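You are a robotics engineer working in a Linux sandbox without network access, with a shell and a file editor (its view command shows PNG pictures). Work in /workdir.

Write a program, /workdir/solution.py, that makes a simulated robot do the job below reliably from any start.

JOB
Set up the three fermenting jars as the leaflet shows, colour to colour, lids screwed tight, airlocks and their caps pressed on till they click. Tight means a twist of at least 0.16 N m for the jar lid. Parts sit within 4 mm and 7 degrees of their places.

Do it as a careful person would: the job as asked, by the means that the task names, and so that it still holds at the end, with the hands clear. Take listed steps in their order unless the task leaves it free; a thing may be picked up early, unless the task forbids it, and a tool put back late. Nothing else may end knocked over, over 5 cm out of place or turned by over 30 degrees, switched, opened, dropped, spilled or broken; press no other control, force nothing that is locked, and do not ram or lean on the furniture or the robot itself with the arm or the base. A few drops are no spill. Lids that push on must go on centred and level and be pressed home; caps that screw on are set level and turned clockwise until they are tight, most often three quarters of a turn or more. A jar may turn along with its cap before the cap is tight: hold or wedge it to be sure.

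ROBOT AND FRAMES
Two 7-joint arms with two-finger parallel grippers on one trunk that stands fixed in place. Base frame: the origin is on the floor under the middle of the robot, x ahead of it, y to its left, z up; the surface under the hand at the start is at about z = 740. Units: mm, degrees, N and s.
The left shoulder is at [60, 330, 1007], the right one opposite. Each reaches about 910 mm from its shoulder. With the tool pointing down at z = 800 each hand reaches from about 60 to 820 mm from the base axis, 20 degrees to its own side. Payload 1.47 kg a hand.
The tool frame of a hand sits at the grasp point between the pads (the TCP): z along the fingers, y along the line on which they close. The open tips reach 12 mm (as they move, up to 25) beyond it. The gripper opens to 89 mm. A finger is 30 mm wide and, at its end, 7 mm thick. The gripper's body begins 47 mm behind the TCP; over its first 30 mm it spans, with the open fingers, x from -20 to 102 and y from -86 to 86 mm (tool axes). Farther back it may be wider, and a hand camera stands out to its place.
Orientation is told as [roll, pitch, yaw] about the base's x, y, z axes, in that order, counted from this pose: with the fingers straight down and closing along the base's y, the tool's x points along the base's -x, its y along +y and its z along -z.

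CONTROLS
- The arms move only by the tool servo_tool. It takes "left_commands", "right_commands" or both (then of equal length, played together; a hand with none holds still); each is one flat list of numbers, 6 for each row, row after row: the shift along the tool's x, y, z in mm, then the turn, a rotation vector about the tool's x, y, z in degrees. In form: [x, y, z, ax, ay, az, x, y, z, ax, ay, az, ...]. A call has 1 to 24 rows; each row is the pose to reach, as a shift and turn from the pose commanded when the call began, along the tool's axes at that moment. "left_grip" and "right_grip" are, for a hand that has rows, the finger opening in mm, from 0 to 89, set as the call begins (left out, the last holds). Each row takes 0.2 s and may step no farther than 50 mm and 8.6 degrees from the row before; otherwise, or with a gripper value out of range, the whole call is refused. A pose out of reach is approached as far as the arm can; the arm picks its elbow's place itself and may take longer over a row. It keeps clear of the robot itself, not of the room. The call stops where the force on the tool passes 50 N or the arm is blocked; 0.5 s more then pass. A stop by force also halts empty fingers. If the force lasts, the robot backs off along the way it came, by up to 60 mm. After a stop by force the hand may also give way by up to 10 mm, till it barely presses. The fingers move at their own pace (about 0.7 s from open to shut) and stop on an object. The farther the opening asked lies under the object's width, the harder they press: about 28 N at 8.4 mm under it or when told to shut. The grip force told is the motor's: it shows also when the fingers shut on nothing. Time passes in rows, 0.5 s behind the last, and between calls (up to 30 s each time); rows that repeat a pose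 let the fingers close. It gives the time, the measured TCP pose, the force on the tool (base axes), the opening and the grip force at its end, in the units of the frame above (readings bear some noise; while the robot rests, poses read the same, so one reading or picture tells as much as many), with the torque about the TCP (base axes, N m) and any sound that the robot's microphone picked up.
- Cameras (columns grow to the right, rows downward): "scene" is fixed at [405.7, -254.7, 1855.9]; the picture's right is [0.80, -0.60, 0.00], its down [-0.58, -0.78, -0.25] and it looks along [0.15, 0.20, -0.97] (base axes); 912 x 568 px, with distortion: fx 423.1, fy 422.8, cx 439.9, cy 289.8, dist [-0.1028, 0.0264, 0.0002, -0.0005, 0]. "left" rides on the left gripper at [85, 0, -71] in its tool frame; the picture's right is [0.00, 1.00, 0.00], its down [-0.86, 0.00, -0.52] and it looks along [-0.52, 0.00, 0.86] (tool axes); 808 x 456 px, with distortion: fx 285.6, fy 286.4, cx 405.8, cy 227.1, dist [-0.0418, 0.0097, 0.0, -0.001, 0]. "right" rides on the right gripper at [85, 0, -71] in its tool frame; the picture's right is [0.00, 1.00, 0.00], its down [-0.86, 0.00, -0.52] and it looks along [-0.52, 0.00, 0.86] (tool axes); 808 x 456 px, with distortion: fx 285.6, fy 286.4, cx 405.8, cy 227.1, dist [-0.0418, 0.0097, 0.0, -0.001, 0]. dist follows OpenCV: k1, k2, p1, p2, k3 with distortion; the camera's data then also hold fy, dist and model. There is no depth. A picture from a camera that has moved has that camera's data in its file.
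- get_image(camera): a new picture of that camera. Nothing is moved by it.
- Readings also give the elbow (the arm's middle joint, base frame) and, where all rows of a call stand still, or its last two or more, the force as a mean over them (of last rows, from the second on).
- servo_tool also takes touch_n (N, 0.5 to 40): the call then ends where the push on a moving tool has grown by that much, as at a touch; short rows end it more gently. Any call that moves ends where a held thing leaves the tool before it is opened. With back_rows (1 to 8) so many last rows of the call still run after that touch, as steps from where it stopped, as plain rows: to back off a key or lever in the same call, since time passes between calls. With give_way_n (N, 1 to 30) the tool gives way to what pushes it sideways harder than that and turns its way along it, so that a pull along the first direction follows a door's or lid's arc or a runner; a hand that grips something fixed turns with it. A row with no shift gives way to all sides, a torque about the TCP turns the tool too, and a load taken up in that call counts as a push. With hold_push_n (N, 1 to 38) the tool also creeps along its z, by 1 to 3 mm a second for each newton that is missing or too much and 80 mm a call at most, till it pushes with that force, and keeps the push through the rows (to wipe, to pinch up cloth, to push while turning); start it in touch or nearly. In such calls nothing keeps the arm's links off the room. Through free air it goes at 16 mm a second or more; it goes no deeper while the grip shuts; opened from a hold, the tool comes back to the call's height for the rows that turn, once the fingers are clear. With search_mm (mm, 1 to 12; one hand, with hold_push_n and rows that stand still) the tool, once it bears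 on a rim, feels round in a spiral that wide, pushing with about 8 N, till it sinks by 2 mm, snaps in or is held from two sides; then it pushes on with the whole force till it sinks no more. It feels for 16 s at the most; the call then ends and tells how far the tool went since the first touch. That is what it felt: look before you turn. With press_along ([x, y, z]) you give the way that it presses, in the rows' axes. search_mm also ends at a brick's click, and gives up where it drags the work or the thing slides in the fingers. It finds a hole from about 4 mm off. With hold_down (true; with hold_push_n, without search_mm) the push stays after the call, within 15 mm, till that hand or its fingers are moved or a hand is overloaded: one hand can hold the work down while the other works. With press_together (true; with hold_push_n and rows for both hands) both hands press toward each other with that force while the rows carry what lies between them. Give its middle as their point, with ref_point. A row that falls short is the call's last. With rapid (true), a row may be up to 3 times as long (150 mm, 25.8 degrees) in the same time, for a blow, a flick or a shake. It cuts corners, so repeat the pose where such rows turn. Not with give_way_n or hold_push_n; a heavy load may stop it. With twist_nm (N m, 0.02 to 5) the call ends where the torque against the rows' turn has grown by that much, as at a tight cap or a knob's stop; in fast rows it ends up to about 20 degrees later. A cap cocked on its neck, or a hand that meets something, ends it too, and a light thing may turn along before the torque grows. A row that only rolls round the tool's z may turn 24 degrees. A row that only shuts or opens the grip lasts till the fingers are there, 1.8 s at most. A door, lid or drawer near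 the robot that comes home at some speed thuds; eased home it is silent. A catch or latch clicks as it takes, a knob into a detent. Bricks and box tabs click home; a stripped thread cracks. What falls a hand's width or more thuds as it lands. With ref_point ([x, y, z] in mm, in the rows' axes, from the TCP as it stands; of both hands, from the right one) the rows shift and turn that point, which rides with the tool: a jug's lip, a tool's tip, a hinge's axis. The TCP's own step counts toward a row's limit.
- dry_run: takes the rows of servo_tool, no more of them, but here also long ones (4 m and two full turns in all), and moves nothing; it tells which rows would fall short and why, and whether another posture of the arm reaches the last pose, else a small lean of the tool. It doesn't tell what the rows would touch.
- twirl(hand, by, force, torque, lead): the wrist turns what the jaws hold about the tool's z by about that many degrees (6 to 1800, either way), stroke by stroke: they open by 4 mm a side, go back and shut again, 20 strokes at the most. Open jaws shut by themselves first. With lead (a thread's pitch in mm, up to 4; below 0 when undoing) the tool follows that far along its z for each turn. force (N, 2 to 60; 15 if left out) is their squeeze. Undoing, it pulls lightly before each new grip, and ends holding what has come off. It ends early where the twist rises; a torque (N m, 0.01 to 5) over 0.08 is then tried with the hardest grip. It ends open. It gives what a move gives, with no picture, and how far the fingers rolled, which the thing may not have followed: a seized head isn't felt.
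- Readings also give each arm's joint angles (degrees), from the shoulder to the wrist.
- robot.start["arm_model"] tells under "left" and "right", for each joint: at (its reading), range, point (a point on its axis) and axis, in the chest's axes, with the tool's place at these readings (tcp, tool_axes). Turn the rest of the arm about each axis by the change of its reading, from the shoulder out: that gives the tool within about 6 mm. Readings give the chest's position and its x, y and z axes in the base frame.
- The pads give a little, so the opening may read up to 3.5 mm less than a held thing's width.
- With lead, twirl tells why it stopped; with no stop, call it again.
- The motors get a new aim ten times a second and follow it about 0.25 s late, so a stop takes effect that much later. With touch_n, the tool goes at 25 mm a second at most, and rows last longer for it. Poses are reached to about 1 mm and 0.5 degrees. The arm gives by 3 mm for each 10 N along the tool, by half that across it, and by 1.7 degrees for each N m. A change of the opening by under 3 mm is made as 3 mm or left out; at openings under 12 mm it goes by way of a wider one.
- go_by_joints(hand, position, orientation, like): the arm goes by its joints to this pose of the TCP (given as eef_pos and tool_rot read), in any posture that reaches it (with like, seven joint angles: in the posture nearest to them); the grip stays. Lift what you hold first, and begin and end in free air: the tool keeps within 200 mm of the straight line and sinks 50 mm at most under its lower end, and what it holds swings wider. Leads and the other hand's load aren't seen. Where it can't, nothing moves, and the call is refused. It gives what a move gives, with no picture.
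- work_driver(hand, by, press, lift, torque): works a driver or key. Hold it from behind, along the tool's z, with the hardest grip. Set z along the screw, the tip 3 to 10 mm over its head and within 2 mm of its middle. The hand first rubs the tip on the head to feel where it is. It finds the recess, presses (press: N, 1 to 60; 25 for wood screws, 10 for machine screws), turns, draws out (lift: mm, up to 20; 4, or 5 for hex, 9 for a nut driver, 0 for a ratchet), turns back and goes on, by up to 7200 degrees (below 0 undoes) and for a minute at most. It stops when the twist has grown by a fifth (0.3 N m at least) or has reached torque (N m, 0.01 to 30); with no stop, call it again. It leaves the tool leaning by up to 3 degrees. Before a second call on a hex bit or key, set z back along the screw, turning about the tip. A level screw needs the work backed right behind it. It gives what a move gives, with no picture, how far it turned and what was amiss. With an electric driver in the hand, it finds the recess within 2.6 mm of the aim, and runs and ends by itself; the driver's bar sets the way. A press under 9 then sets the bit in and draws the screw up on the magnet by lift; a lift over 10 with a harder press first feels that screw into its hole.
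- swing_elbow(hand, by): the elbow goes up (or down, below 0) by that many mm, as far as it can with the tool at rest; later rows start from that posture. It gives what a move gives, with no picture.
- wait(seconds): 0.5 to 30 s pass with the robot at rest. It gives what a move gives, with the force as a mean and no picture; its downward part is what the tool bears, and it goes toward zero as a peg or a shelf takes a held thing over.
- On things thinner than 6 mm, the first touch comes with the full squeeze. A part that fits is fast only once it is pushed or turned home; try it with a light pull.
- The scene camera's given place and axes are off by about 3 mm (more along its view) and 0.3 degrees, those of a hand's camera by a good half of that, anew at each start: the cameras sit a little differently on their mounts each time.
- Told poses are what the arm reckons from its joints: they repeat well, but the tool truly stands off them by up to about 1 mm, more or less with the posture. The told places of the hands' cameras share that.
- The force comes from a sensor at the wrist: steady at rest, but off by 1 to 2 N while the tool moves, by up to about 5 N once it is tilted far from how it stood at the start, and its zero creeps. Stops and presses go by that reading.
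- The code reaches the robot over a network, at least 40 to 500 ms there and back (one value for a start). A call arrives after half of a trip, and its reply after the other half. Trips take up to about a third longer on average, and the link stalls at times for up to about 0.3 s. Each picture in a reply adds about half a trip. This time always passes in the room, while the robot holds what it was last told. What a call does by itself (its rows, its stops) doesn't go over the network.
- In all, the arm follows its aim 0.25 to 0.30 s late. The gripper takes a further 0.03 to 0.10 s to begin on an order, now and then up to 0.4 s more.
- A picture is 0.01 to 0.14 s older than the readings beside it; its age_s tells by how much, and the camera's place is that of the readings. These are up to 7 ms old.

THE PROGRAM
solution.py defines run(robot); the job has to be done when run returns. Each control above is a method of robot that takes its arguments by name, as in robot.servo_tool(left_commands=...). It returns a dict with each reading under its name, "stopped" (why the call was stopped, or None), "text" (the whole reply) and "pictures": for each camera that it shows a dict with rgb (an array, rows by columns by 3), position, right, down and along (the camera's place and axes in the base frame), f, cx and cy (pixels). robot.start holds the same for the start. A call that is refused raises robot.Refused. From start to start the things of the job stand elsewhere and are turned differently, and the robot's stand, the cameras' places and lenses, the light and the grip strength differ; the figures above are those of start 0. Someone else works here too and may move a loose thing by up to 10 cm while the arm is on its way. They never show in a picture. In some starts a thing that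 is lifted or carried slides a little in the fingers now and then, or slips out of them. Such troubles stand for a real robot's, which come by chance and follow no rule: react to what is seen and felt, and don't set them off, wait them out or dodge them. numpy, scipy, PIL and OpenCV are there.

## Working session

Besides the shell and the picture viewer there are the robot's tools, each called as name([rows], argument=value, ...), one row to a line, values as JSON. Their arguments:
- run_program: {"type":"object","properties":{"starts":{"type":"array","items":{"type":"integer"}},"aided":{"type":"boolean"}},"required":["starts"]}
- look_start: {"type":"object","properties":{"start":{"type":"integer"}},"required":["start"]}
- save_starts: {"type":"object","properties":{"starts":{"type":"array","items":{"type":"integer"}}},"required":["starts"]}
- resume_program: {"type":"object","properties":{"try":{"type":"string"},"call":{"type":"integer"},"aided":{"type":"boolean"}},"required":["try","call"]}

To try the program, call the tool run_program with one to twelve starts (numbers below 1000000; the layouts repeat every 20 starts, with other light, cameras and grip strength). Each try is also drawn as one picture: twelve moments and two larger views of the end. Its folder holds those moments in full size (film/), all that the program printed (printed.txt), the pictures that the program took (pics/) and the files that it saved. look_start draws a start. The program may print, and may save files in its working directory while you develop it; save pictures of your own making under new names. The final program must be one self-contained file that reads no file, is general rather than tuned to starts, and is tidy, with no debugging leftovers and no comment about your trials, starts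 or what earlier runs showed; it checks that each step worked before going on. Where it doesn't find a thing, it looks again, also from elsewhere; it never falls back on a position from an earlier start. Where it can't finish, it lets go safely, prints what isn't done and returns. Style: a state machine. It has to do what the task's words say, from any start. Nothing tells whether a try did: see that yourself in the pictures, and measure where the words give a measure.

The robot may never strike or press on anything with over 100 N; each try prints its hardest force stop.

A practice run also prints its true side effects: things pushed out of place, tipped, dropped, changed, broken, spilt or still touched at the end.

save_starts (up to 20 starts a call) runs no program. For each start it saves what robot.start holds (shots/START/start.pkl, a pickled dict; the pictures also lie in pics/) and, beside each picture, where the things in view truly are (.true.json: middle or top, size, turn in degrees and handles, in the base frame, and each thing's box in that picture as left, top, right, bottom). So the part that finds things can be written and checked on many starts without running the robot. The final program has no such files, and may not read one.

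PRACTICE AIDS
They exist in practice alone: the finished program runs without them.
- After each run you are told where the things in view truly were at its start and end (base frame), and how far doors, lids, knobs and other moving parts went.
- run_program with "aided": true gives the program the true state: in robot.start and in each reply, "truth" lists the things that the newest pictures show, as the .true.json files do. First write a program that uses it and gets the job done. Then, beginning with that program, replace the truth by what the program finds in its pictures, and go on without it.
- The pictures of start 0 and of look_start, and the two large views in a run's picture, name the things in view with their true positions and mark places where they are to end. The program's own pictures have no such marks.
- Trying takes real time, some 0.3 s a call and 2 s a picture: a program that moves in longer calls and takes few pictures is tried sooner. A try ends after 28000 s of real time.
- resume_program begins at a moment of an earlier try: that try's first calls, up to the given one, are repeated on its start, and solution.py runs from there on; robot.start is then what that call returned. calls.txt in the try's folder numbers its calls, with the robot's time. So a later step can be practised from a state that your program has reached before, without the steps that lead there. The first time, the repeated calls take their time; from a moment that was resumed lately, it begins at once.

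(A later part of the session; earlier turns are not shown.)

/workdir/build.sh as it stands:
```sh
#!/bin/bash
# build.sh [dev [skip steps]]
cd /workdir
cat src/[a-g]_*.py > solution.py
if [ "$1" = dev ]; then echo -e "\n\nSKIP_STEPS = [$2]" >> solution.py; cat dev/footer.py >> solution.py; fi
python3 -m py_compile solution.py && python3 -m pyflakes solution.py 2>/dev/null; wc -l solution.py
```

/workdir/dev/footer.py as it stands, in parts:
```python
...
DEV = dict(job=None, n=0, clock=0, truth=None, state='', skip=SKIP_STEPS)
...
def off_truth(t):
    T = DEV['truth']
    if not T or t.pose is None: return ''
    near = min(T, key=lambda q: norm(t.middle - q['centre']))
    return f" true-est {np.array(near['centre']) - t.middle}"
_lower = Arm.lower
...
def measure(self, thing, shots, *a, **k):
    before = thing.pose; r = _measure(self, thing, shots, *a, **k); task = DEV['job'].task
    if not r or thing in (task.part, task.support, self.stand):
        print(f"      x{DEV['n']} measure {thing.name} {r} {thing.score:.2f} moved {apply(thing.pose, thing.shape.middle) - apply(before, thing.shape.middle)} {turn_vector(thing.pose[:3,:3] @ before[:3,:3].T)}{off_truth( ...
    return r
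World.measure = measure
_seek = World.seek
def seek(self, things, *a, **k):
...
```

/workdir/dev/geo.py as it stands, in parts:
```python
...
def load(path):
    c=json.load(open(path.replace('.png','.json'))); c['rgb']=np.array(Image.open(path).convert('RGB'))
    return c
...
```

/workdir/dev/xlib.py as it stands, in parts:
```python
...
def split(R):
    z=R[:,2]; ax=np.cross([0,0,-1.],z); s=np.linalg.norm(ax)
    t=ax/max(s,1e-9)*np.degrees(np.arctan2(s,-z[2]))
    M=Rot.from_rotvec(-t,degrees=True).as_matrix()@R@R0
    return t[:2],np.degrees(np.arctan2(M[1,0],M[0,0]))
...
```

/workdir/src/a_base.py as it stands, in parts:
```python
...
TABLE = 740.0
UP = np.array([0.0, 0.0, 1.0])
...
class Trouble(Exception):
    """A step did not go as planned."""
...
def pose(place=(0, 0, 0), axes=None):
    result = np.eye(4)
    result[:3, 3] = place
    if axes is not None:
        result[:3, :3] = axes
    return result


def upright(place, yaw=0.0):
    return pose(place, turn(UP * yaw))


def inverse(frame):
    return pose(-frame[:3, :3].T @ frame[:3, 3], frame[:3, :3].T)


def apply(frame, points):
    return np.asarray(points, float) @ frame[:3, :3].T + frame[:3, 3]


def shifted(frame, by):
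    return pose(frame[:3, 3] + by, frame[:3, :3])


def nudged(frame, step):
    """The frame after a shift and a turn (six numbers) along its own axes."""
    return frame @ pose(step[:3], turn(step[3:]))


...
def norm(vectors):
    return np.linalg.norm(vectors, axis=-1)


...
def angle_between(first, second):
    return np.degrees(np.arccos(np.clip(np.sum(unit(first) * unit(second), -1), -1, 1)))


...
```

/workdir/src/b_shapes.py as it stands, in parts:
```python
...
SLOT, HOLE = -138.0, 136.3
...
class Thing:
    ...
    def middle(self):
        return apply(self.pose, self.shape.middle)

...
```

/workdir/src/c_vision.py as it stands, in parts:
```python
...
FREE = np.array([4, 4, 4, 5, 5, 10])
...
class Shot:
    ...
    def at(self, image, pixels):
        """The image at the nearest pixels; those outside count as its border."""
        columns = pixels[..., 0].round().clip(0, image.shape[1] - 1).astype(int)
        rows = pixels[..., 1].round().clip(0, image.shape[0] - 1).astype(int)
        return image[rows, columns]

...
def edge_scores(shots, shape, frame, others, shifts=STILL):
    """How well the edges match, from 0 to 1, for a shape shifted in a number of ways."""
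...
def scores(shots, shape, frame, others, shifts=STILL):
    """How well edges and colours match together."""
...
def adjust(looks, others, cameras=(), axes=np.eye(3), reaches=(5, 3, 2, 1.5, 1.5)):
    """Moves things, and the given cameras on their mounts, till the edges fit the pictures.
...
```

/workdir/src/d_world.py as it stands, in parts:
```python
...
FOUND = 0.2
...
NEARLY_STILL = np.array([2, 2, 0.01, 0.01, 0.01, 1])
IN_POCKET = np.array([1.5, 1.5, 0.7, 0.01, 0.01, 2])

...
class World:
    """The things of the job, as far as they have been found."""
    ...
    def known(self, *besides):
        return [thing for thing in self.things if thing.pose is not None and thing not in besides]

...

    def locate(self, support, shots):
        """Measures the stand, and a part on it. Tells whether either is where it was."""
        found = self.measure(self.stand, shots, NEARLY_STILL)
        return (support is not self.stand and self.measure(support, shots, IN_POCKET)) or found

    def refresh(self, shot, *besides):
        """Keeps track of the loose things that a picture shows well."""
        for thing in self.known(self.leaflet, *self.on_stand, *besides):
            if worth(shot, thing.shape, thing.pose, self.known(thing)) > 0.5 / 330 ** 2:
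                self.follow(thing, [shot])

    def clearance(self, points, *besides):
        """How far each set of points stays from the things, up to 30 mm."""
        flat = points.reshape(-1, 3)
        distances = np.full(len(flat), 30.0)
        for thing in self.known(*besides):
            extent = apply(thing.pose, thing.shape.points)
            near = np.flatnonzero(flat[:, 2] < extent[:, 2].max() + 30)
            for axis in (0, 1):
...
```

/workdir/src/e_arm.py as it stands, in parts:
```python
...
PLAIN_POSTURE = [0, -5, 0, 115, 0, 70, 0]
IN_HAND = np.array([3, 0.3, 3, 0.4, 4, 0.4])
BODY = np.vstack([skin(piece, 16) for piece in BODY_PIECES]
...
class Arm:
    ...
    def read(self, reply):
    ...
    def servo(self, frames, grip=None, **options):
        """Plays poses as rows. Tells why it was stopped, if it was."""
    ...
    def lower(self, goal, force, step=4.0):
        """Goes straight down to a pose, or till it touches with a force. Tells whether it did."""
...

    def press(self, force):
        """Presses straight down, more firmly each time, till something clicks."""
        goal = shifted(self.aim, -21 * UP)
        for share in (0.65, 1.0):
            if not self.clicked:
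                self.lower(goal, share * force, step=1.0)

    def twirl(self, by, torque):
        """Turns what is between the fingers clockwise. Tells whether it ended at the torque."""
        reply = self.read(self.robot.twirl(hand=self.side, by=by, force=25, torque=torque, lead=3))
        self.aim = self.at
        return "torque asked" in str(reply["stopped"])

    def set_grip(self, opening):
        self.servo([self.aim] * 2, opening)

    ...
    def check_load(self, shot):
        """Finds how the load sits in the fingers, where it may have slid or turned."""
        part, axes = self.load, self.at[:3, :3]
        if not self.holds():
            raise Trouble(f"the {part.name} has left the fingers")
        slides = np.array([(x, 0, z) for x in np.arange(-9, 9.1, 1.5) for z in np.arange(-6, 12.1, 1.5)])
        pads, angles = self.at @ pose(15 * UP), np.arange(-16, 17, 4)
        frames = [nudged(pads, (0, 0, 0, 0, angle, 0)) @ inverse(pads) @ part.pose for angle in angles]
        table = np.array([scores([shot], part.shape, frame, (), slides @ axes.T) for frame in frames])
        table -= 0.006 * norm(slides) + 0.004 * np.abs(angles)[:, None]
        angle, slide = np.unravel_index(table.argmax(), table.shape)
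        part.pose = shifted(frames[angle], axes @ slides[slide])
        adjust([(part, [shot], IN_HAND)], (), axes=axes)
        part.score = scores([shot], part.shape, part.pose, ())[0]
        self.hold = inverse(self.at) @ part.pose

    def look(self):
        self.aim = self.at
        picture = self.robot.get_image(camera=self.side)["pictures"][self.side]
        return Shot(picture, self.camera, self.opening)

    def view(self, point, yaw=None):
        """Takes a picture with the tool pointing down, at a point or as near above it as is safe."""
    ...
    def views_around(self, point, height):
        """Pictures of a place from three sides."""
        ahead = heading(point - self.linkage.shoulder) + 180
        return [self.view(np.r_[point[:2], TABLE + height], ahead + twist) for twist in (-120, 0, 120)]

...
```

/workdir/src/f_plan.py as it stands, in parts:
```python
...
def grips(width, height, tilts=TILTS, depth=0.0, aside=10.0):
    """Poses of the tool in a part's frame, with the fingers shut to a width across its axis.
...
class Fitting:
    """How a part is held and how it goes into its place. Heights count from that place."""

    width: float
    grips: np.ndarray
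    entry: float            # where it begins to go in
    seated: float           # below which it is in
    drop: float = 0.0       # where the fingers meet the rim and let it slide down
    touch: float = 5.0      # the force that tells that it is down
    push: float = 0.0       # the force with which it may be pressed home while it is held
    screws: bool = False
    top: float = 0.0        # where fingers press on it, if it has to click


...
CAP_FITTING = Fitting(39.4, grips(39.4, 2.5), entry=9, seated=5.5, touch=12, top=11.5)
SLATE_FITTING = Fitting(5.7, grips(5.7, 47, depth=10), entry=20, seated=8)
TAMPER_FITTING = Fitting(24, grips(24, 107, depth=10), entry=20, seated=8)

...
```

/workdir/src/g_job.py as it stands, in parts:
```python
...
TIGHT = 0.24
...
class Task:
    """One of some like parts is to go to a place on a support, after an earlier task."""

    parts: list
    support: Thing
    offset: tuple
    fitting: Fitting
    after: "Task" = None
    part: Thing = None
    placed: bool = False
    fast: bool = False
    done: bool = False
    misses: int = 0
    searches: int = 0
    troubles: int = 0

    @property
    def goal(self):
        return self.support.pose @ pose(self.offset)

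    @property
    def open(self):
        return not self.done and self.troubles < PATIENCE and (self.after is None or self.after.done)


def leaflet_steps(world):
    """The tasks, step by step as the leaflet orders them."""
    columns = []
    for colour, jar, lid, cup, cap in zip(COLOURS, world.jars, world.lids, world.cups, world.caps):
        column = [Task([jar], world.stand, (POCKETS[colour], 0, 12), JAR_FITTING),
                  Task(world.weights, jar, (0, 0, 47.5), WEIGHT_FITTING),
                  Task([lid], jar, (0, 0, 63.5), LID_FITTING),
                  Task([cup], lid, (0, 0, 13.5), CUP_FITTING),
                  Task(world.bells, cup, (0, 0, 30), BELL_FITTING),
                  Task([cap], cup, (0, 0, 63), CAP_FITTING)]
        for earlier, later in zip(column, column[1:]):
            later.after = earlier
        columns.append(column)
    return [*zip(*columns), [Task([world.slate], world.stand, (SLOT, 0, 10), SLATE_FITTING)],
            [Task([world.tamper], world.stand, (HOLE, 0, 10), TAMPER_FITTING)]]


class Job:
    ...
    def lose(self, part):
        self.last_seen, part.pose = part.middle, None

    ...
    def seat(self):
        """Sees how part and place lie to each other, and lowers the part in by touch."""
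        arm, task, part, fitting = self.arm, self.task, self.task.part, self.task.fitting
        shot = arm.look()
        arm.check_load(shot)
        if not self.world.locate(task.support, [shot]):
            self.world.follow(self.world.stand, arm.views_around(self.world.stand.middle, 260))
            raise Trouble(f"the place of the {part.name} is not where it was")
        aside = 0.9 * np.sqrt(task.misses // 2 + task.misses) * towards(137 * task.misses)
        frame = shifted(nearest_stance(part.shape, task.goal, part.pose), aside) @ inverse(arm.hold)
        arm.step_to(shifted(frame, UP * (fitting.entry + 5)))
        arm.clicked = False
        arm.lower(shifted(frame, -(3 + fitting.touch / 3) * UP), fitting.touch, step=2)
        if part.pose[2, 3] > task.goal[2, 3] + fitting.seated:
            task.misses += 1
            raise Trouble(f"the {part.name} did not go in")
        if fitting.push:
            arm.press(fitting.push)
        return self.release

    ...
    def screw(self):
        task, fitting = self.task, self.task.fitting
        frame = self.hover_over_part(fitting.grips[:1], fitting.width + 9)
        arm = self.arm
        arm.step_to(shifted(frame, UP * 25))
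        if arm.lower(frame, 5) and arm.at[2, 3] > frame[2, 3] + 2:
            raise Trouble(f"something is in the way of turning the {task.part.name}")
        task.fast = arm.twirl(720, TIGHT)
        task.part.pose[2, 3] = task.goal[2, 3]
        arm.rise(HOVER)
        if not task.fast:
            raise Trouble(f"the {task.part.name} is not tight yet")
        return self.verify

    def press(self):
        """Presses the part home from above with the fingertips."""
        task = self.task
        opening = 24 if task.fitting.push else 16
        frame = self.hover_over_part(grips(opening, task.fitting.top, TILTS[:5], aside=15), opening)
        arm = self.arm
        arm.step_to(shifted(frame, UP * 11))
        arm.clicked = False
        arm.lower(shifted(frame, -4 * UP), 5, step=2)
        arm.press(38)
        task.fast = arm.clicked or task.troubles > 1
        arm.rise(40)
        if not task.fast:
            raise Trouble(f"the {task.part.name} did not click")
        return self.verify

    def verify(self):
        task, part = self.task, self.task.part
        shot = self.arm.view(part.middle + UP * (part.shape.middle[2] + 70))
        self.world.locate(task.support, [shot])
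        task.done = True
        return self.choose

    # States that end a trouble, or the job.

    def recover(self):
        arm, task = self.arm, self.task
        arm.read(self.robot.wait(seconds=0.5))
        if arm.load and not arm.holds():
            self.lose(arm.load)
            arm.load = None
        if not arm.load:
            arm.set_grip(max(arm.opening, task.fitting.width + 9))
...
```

```bash
cd /workdir; python3 - <<'E'
def sub(p,a,b):
    s=open(p).read(); assert s.count(a)==1,(p,a,s.count(a)); open(p,'w').write(s.replace(a,b))
def between(p,a,b,new):
    s=open(p).read(); i=s.index(a); j=s.index(b,i); open(p,'w').write(s[:i]+new+s[j:])
e='src/e_arm.py'
sub(e,'IN_HAND = np.array([3, 0.3, 3, 0.4, 4, 0.4])','IN_HAND = np.array([0.3, 0.1, 0.3, 0.1, 0.8, 0.1])')
between(e,'    def press(self, force):','    def twirl(','''    def press(self):
        """Presses straight down, more firmly each time, till something clicks."""
        for force in (28, 38):
            if not self.clicked and not self.lower(shifted(self.aim, -force * UP), force, step=1.0):
                self.servo([shifted(self.aim, UP * (self.at[2, 3] - self.aim[2, 3]))] * 2)

''')
between(e,'    def twirl(','    def set_grip(','''    def twirl(self, by, torque):
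        """Turns what is between the fingers. Tells how far, and whether it ended at the torque."""
        reply = self.robot.twirl(hand=self.side, by=by, force=25, torque=torque, lead=3 * np.sign(by))
        self.read(reply)
        self.aim = self.at
        return abs(reply.get("fingers rolled", 0)), "torque asked" in str(reply["stopped"])

''')
between(e,'        slides = np.array([(x, 0, z)','    def look(self):','''        slides = np.array([(x, 0, z) for x in range(-12, 13) for z in range(-8, 17)]) @ axes.T
        pads, angles = self.at @ pose(15 * UP), np.arange(-24, 25, 4)
        frames = [nudged(pads, (0, 0, 0, 0, angle, 0)) @ inverse(pads) @ part.pose for angle in angles]
        table = np.array([edge_scores([shot], part.shape, frame, (), slides) for frame in frames])
        table -= 0.008 * np.abs(slides[:, 2]) + 0.025 * norm(slides[:, :2]) + 0.01 * np.abs(angles)[:, None]
        angle, slide = np.unravel_index(table.argmax(), table.shape)
        part.pose = shifted(frames[angle], slides[slide])
        adjust([(part, [shot], IN_HAND)], (), axes=axes)
        part.score = edge_scores([shot], part.shape, part.pose, ())[0]
        self.hold = inverse(self.at) @ part.pose

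''')
d='src/d_world.py'
sub(d,'IN_POCKET = np.array([1.5, 1.5, 0.7, 0.01, 0.01, 2])','IN_POCKET = np.array([0.5, 0.5, 0.3, 0.01, 0.01, 2])\nIN_PLACE = np.array([1, 1, 0.5, 1, 1, 2])')
between(d,'    def locate(','    def refresh(','''    def locate(self, support, shots):
        """Measures the stand, and a part on it. Tells whether either is where it was."""
        found, height = self.measure(self.stand, shots, NEARLY_STILL), support.pose[2, 3]
        if support is not self.stand and self.measure(support, shots, IN_POCKET):
            support.pose[2, 3], found = height, True
        return found

    def sits(self, part, shots, *besides):
        """Whether the shots show a part on the stand where it should be, and upright."""
        self.measure(self.stand, shots, NEARLY_STILL)
        trial, others = Thing("trial", part.shape), self.known(part, *besides)
        trial.pose = part.pose
        adjust([(trial, shots, IN_PLACE)], others)
        part.score = scores(shots, part.shape, trial.pose, others)[0]
        return (part.score > 0.75 * FOUND and norm(trial.middle - part.middle) < 3
                and angle_between(trial.pose[:3, 2], UP) < 4)

''')
f='src/f_plan.py'
sub(f,'    push: float = 0.0       # the force with which it may be pressed home while it is held\n','    push: bool = False      # whether it may be pressed home while it is held\n')
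sub(f,'push=38','push=True')
sub(f,'entry=20, seated=8)\nTAMPER','entry=18, seated=9)\nTAMPER')
sub(f,'depth=10), entry=20, seated=8)','depth=10), entry=18, seated=8)')
sub(f,'Fitting(5.7, grips(5.7,','Fitting(5.8, grips(5.8,')
g='src/g_job.py'
sub(g,'(0, 0, 63.5), LID','(0, 0, 64), LID'); sub(g,'(0, 0, 13.5), CUP','(0, 0, 13.2), CUP')
sub(g,'(SLOT, 0, 10)','(SLOT, 0, 12)'); sub(g,'(HOLE, 0, 10)','(HOLE, 0, 12)')
sub(g,'arm.press(fitting.push)','arm.press()'); sub(g,'arm.press(38)','arm.press()')
sub(g,'    misses: int = 0\n','    turned: float = 0.0\n    misses: int = 0\n')
sub(g,'''        task.fast = arm.twirl(720, TIGHT)
''','''        turned, task.fast = arm.twirl(720, TIGHT)
        task.turned += turned
        print('      turned', task.turned)
''')
between(g,'    def verify(self):','    # States that end','''    def verify(self):
        """Looks whether the part sits in its place; if it seems not to, also from other sides."""
        arm, task, part, world = self.arm, self.task, self.task.part, self.world
        above = part.middle + UP * (part.shape.middle[2] + 70)
        around = [task.support] if task.fitting.drop else []
        task.done = (world.sits(part, [arm.view(above)], *around)
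                     or world.sits(part, arm.views_around(above, above[2] - TABLE), *around))
        if not task.done:
            world.on_stand.remove(part)
            task.placed = task.fast = False
            if not world.measure(part, [arm.look()], FREE):
                self.lose(part)
            raise Trouble(f"the {part.name} does not sit in its place")
        return self.choose

''')
x='dev/footer.py'
sub(x,"_seek = World.seek",'''_sits = World.sits
def sits(self, part, *a):
    r = _sits(self, part, *a); print(f"      x{DEV['n']} sits {part.name} {r} {part.score:.2f}{off_truth(part)}"); return r
World.sits = sits
_seek = World.seek''')
sub(x,'''    near = min(T, key=lambda q: norm(t.middle - q['centre']))
''','''    T = [q for q in T if t.name.split()[-1].replace('airlock', 'cup') in q['name'].split()[-1]] or T
    near = min(T, key=lambda q: norm(t.middle - q['centre']))
    if norm(np.array(near['centre']) - t.middle) > 40: return ''
''')
sub(x,"if not r or thing in (task.part, task.support, self.stand):","if not r or thing is not self.stand and task and thing in (task.part, task.support) or norm(thing.middle - apply(before, thing.shape.middle)) > 1.2:")
E
./build.sh dev; python3 - <<'E'
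import pickle,glob
d=pickle.load(open(glob.glob('/workdir/runs/012_start0/x063*')[0],'rb'))
print([q['name'] for q in d['truth']]); print(d['truth'][0])
E
grep -n "fingers rolled" -r runs/00*/printed.txt | head -3 | cut -c1-300
```

```text
1808 solution.py
['jar stand', 'cabbage jar', 'pickling weight', 'airlock bell', 'beetroot jar', 'pickling weight', 'airlock bell', 'carrot jar', 'pickling weight', 'airlock bell', 'wooden tamper', 'date slate', 'jar lid', 'airlock cup', 'airlock cap', 'jar lid']
{'name': 'jar stand', 'centre': [620.0, -50.0, 755.0], 'size': [336.0, 90.0, 30.0], 'yaw': -99.0, 'tilt': 0, 'foot_top_z': [740.0, 770.0]}
runs/006_start0/printed.txt:37:108 twirl l [637.0, 25.2, 840.8] [-0.1, -0.5, 49.1] F [-0.4, 0.3, -0.9] M [-0.03, -0.07, -0.02] o 63.5 0.1 j [21, 43, 8, 75, -7, 61, -98] ['fingers rolled: 400.0', 'strokes: 5', 'stopped: the twist at the wrist rose to the torque asked for']
```

```bash
cd /workdir; python3 - <<'E'
p='dev/footer.py'; s=open(p).read()
s=s.replace('''    return f" true-est {np.array(near['centre']) - t.middle}"''','''    return f" true-est {np.array(near['centre']) - t.middle}" + (f" tilt {near.get('tilt')}" if near.get('tilt') else '')''')
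open(p,'w').write(s)
E
./build.sh dev
```

```text
1808 solution.py
```

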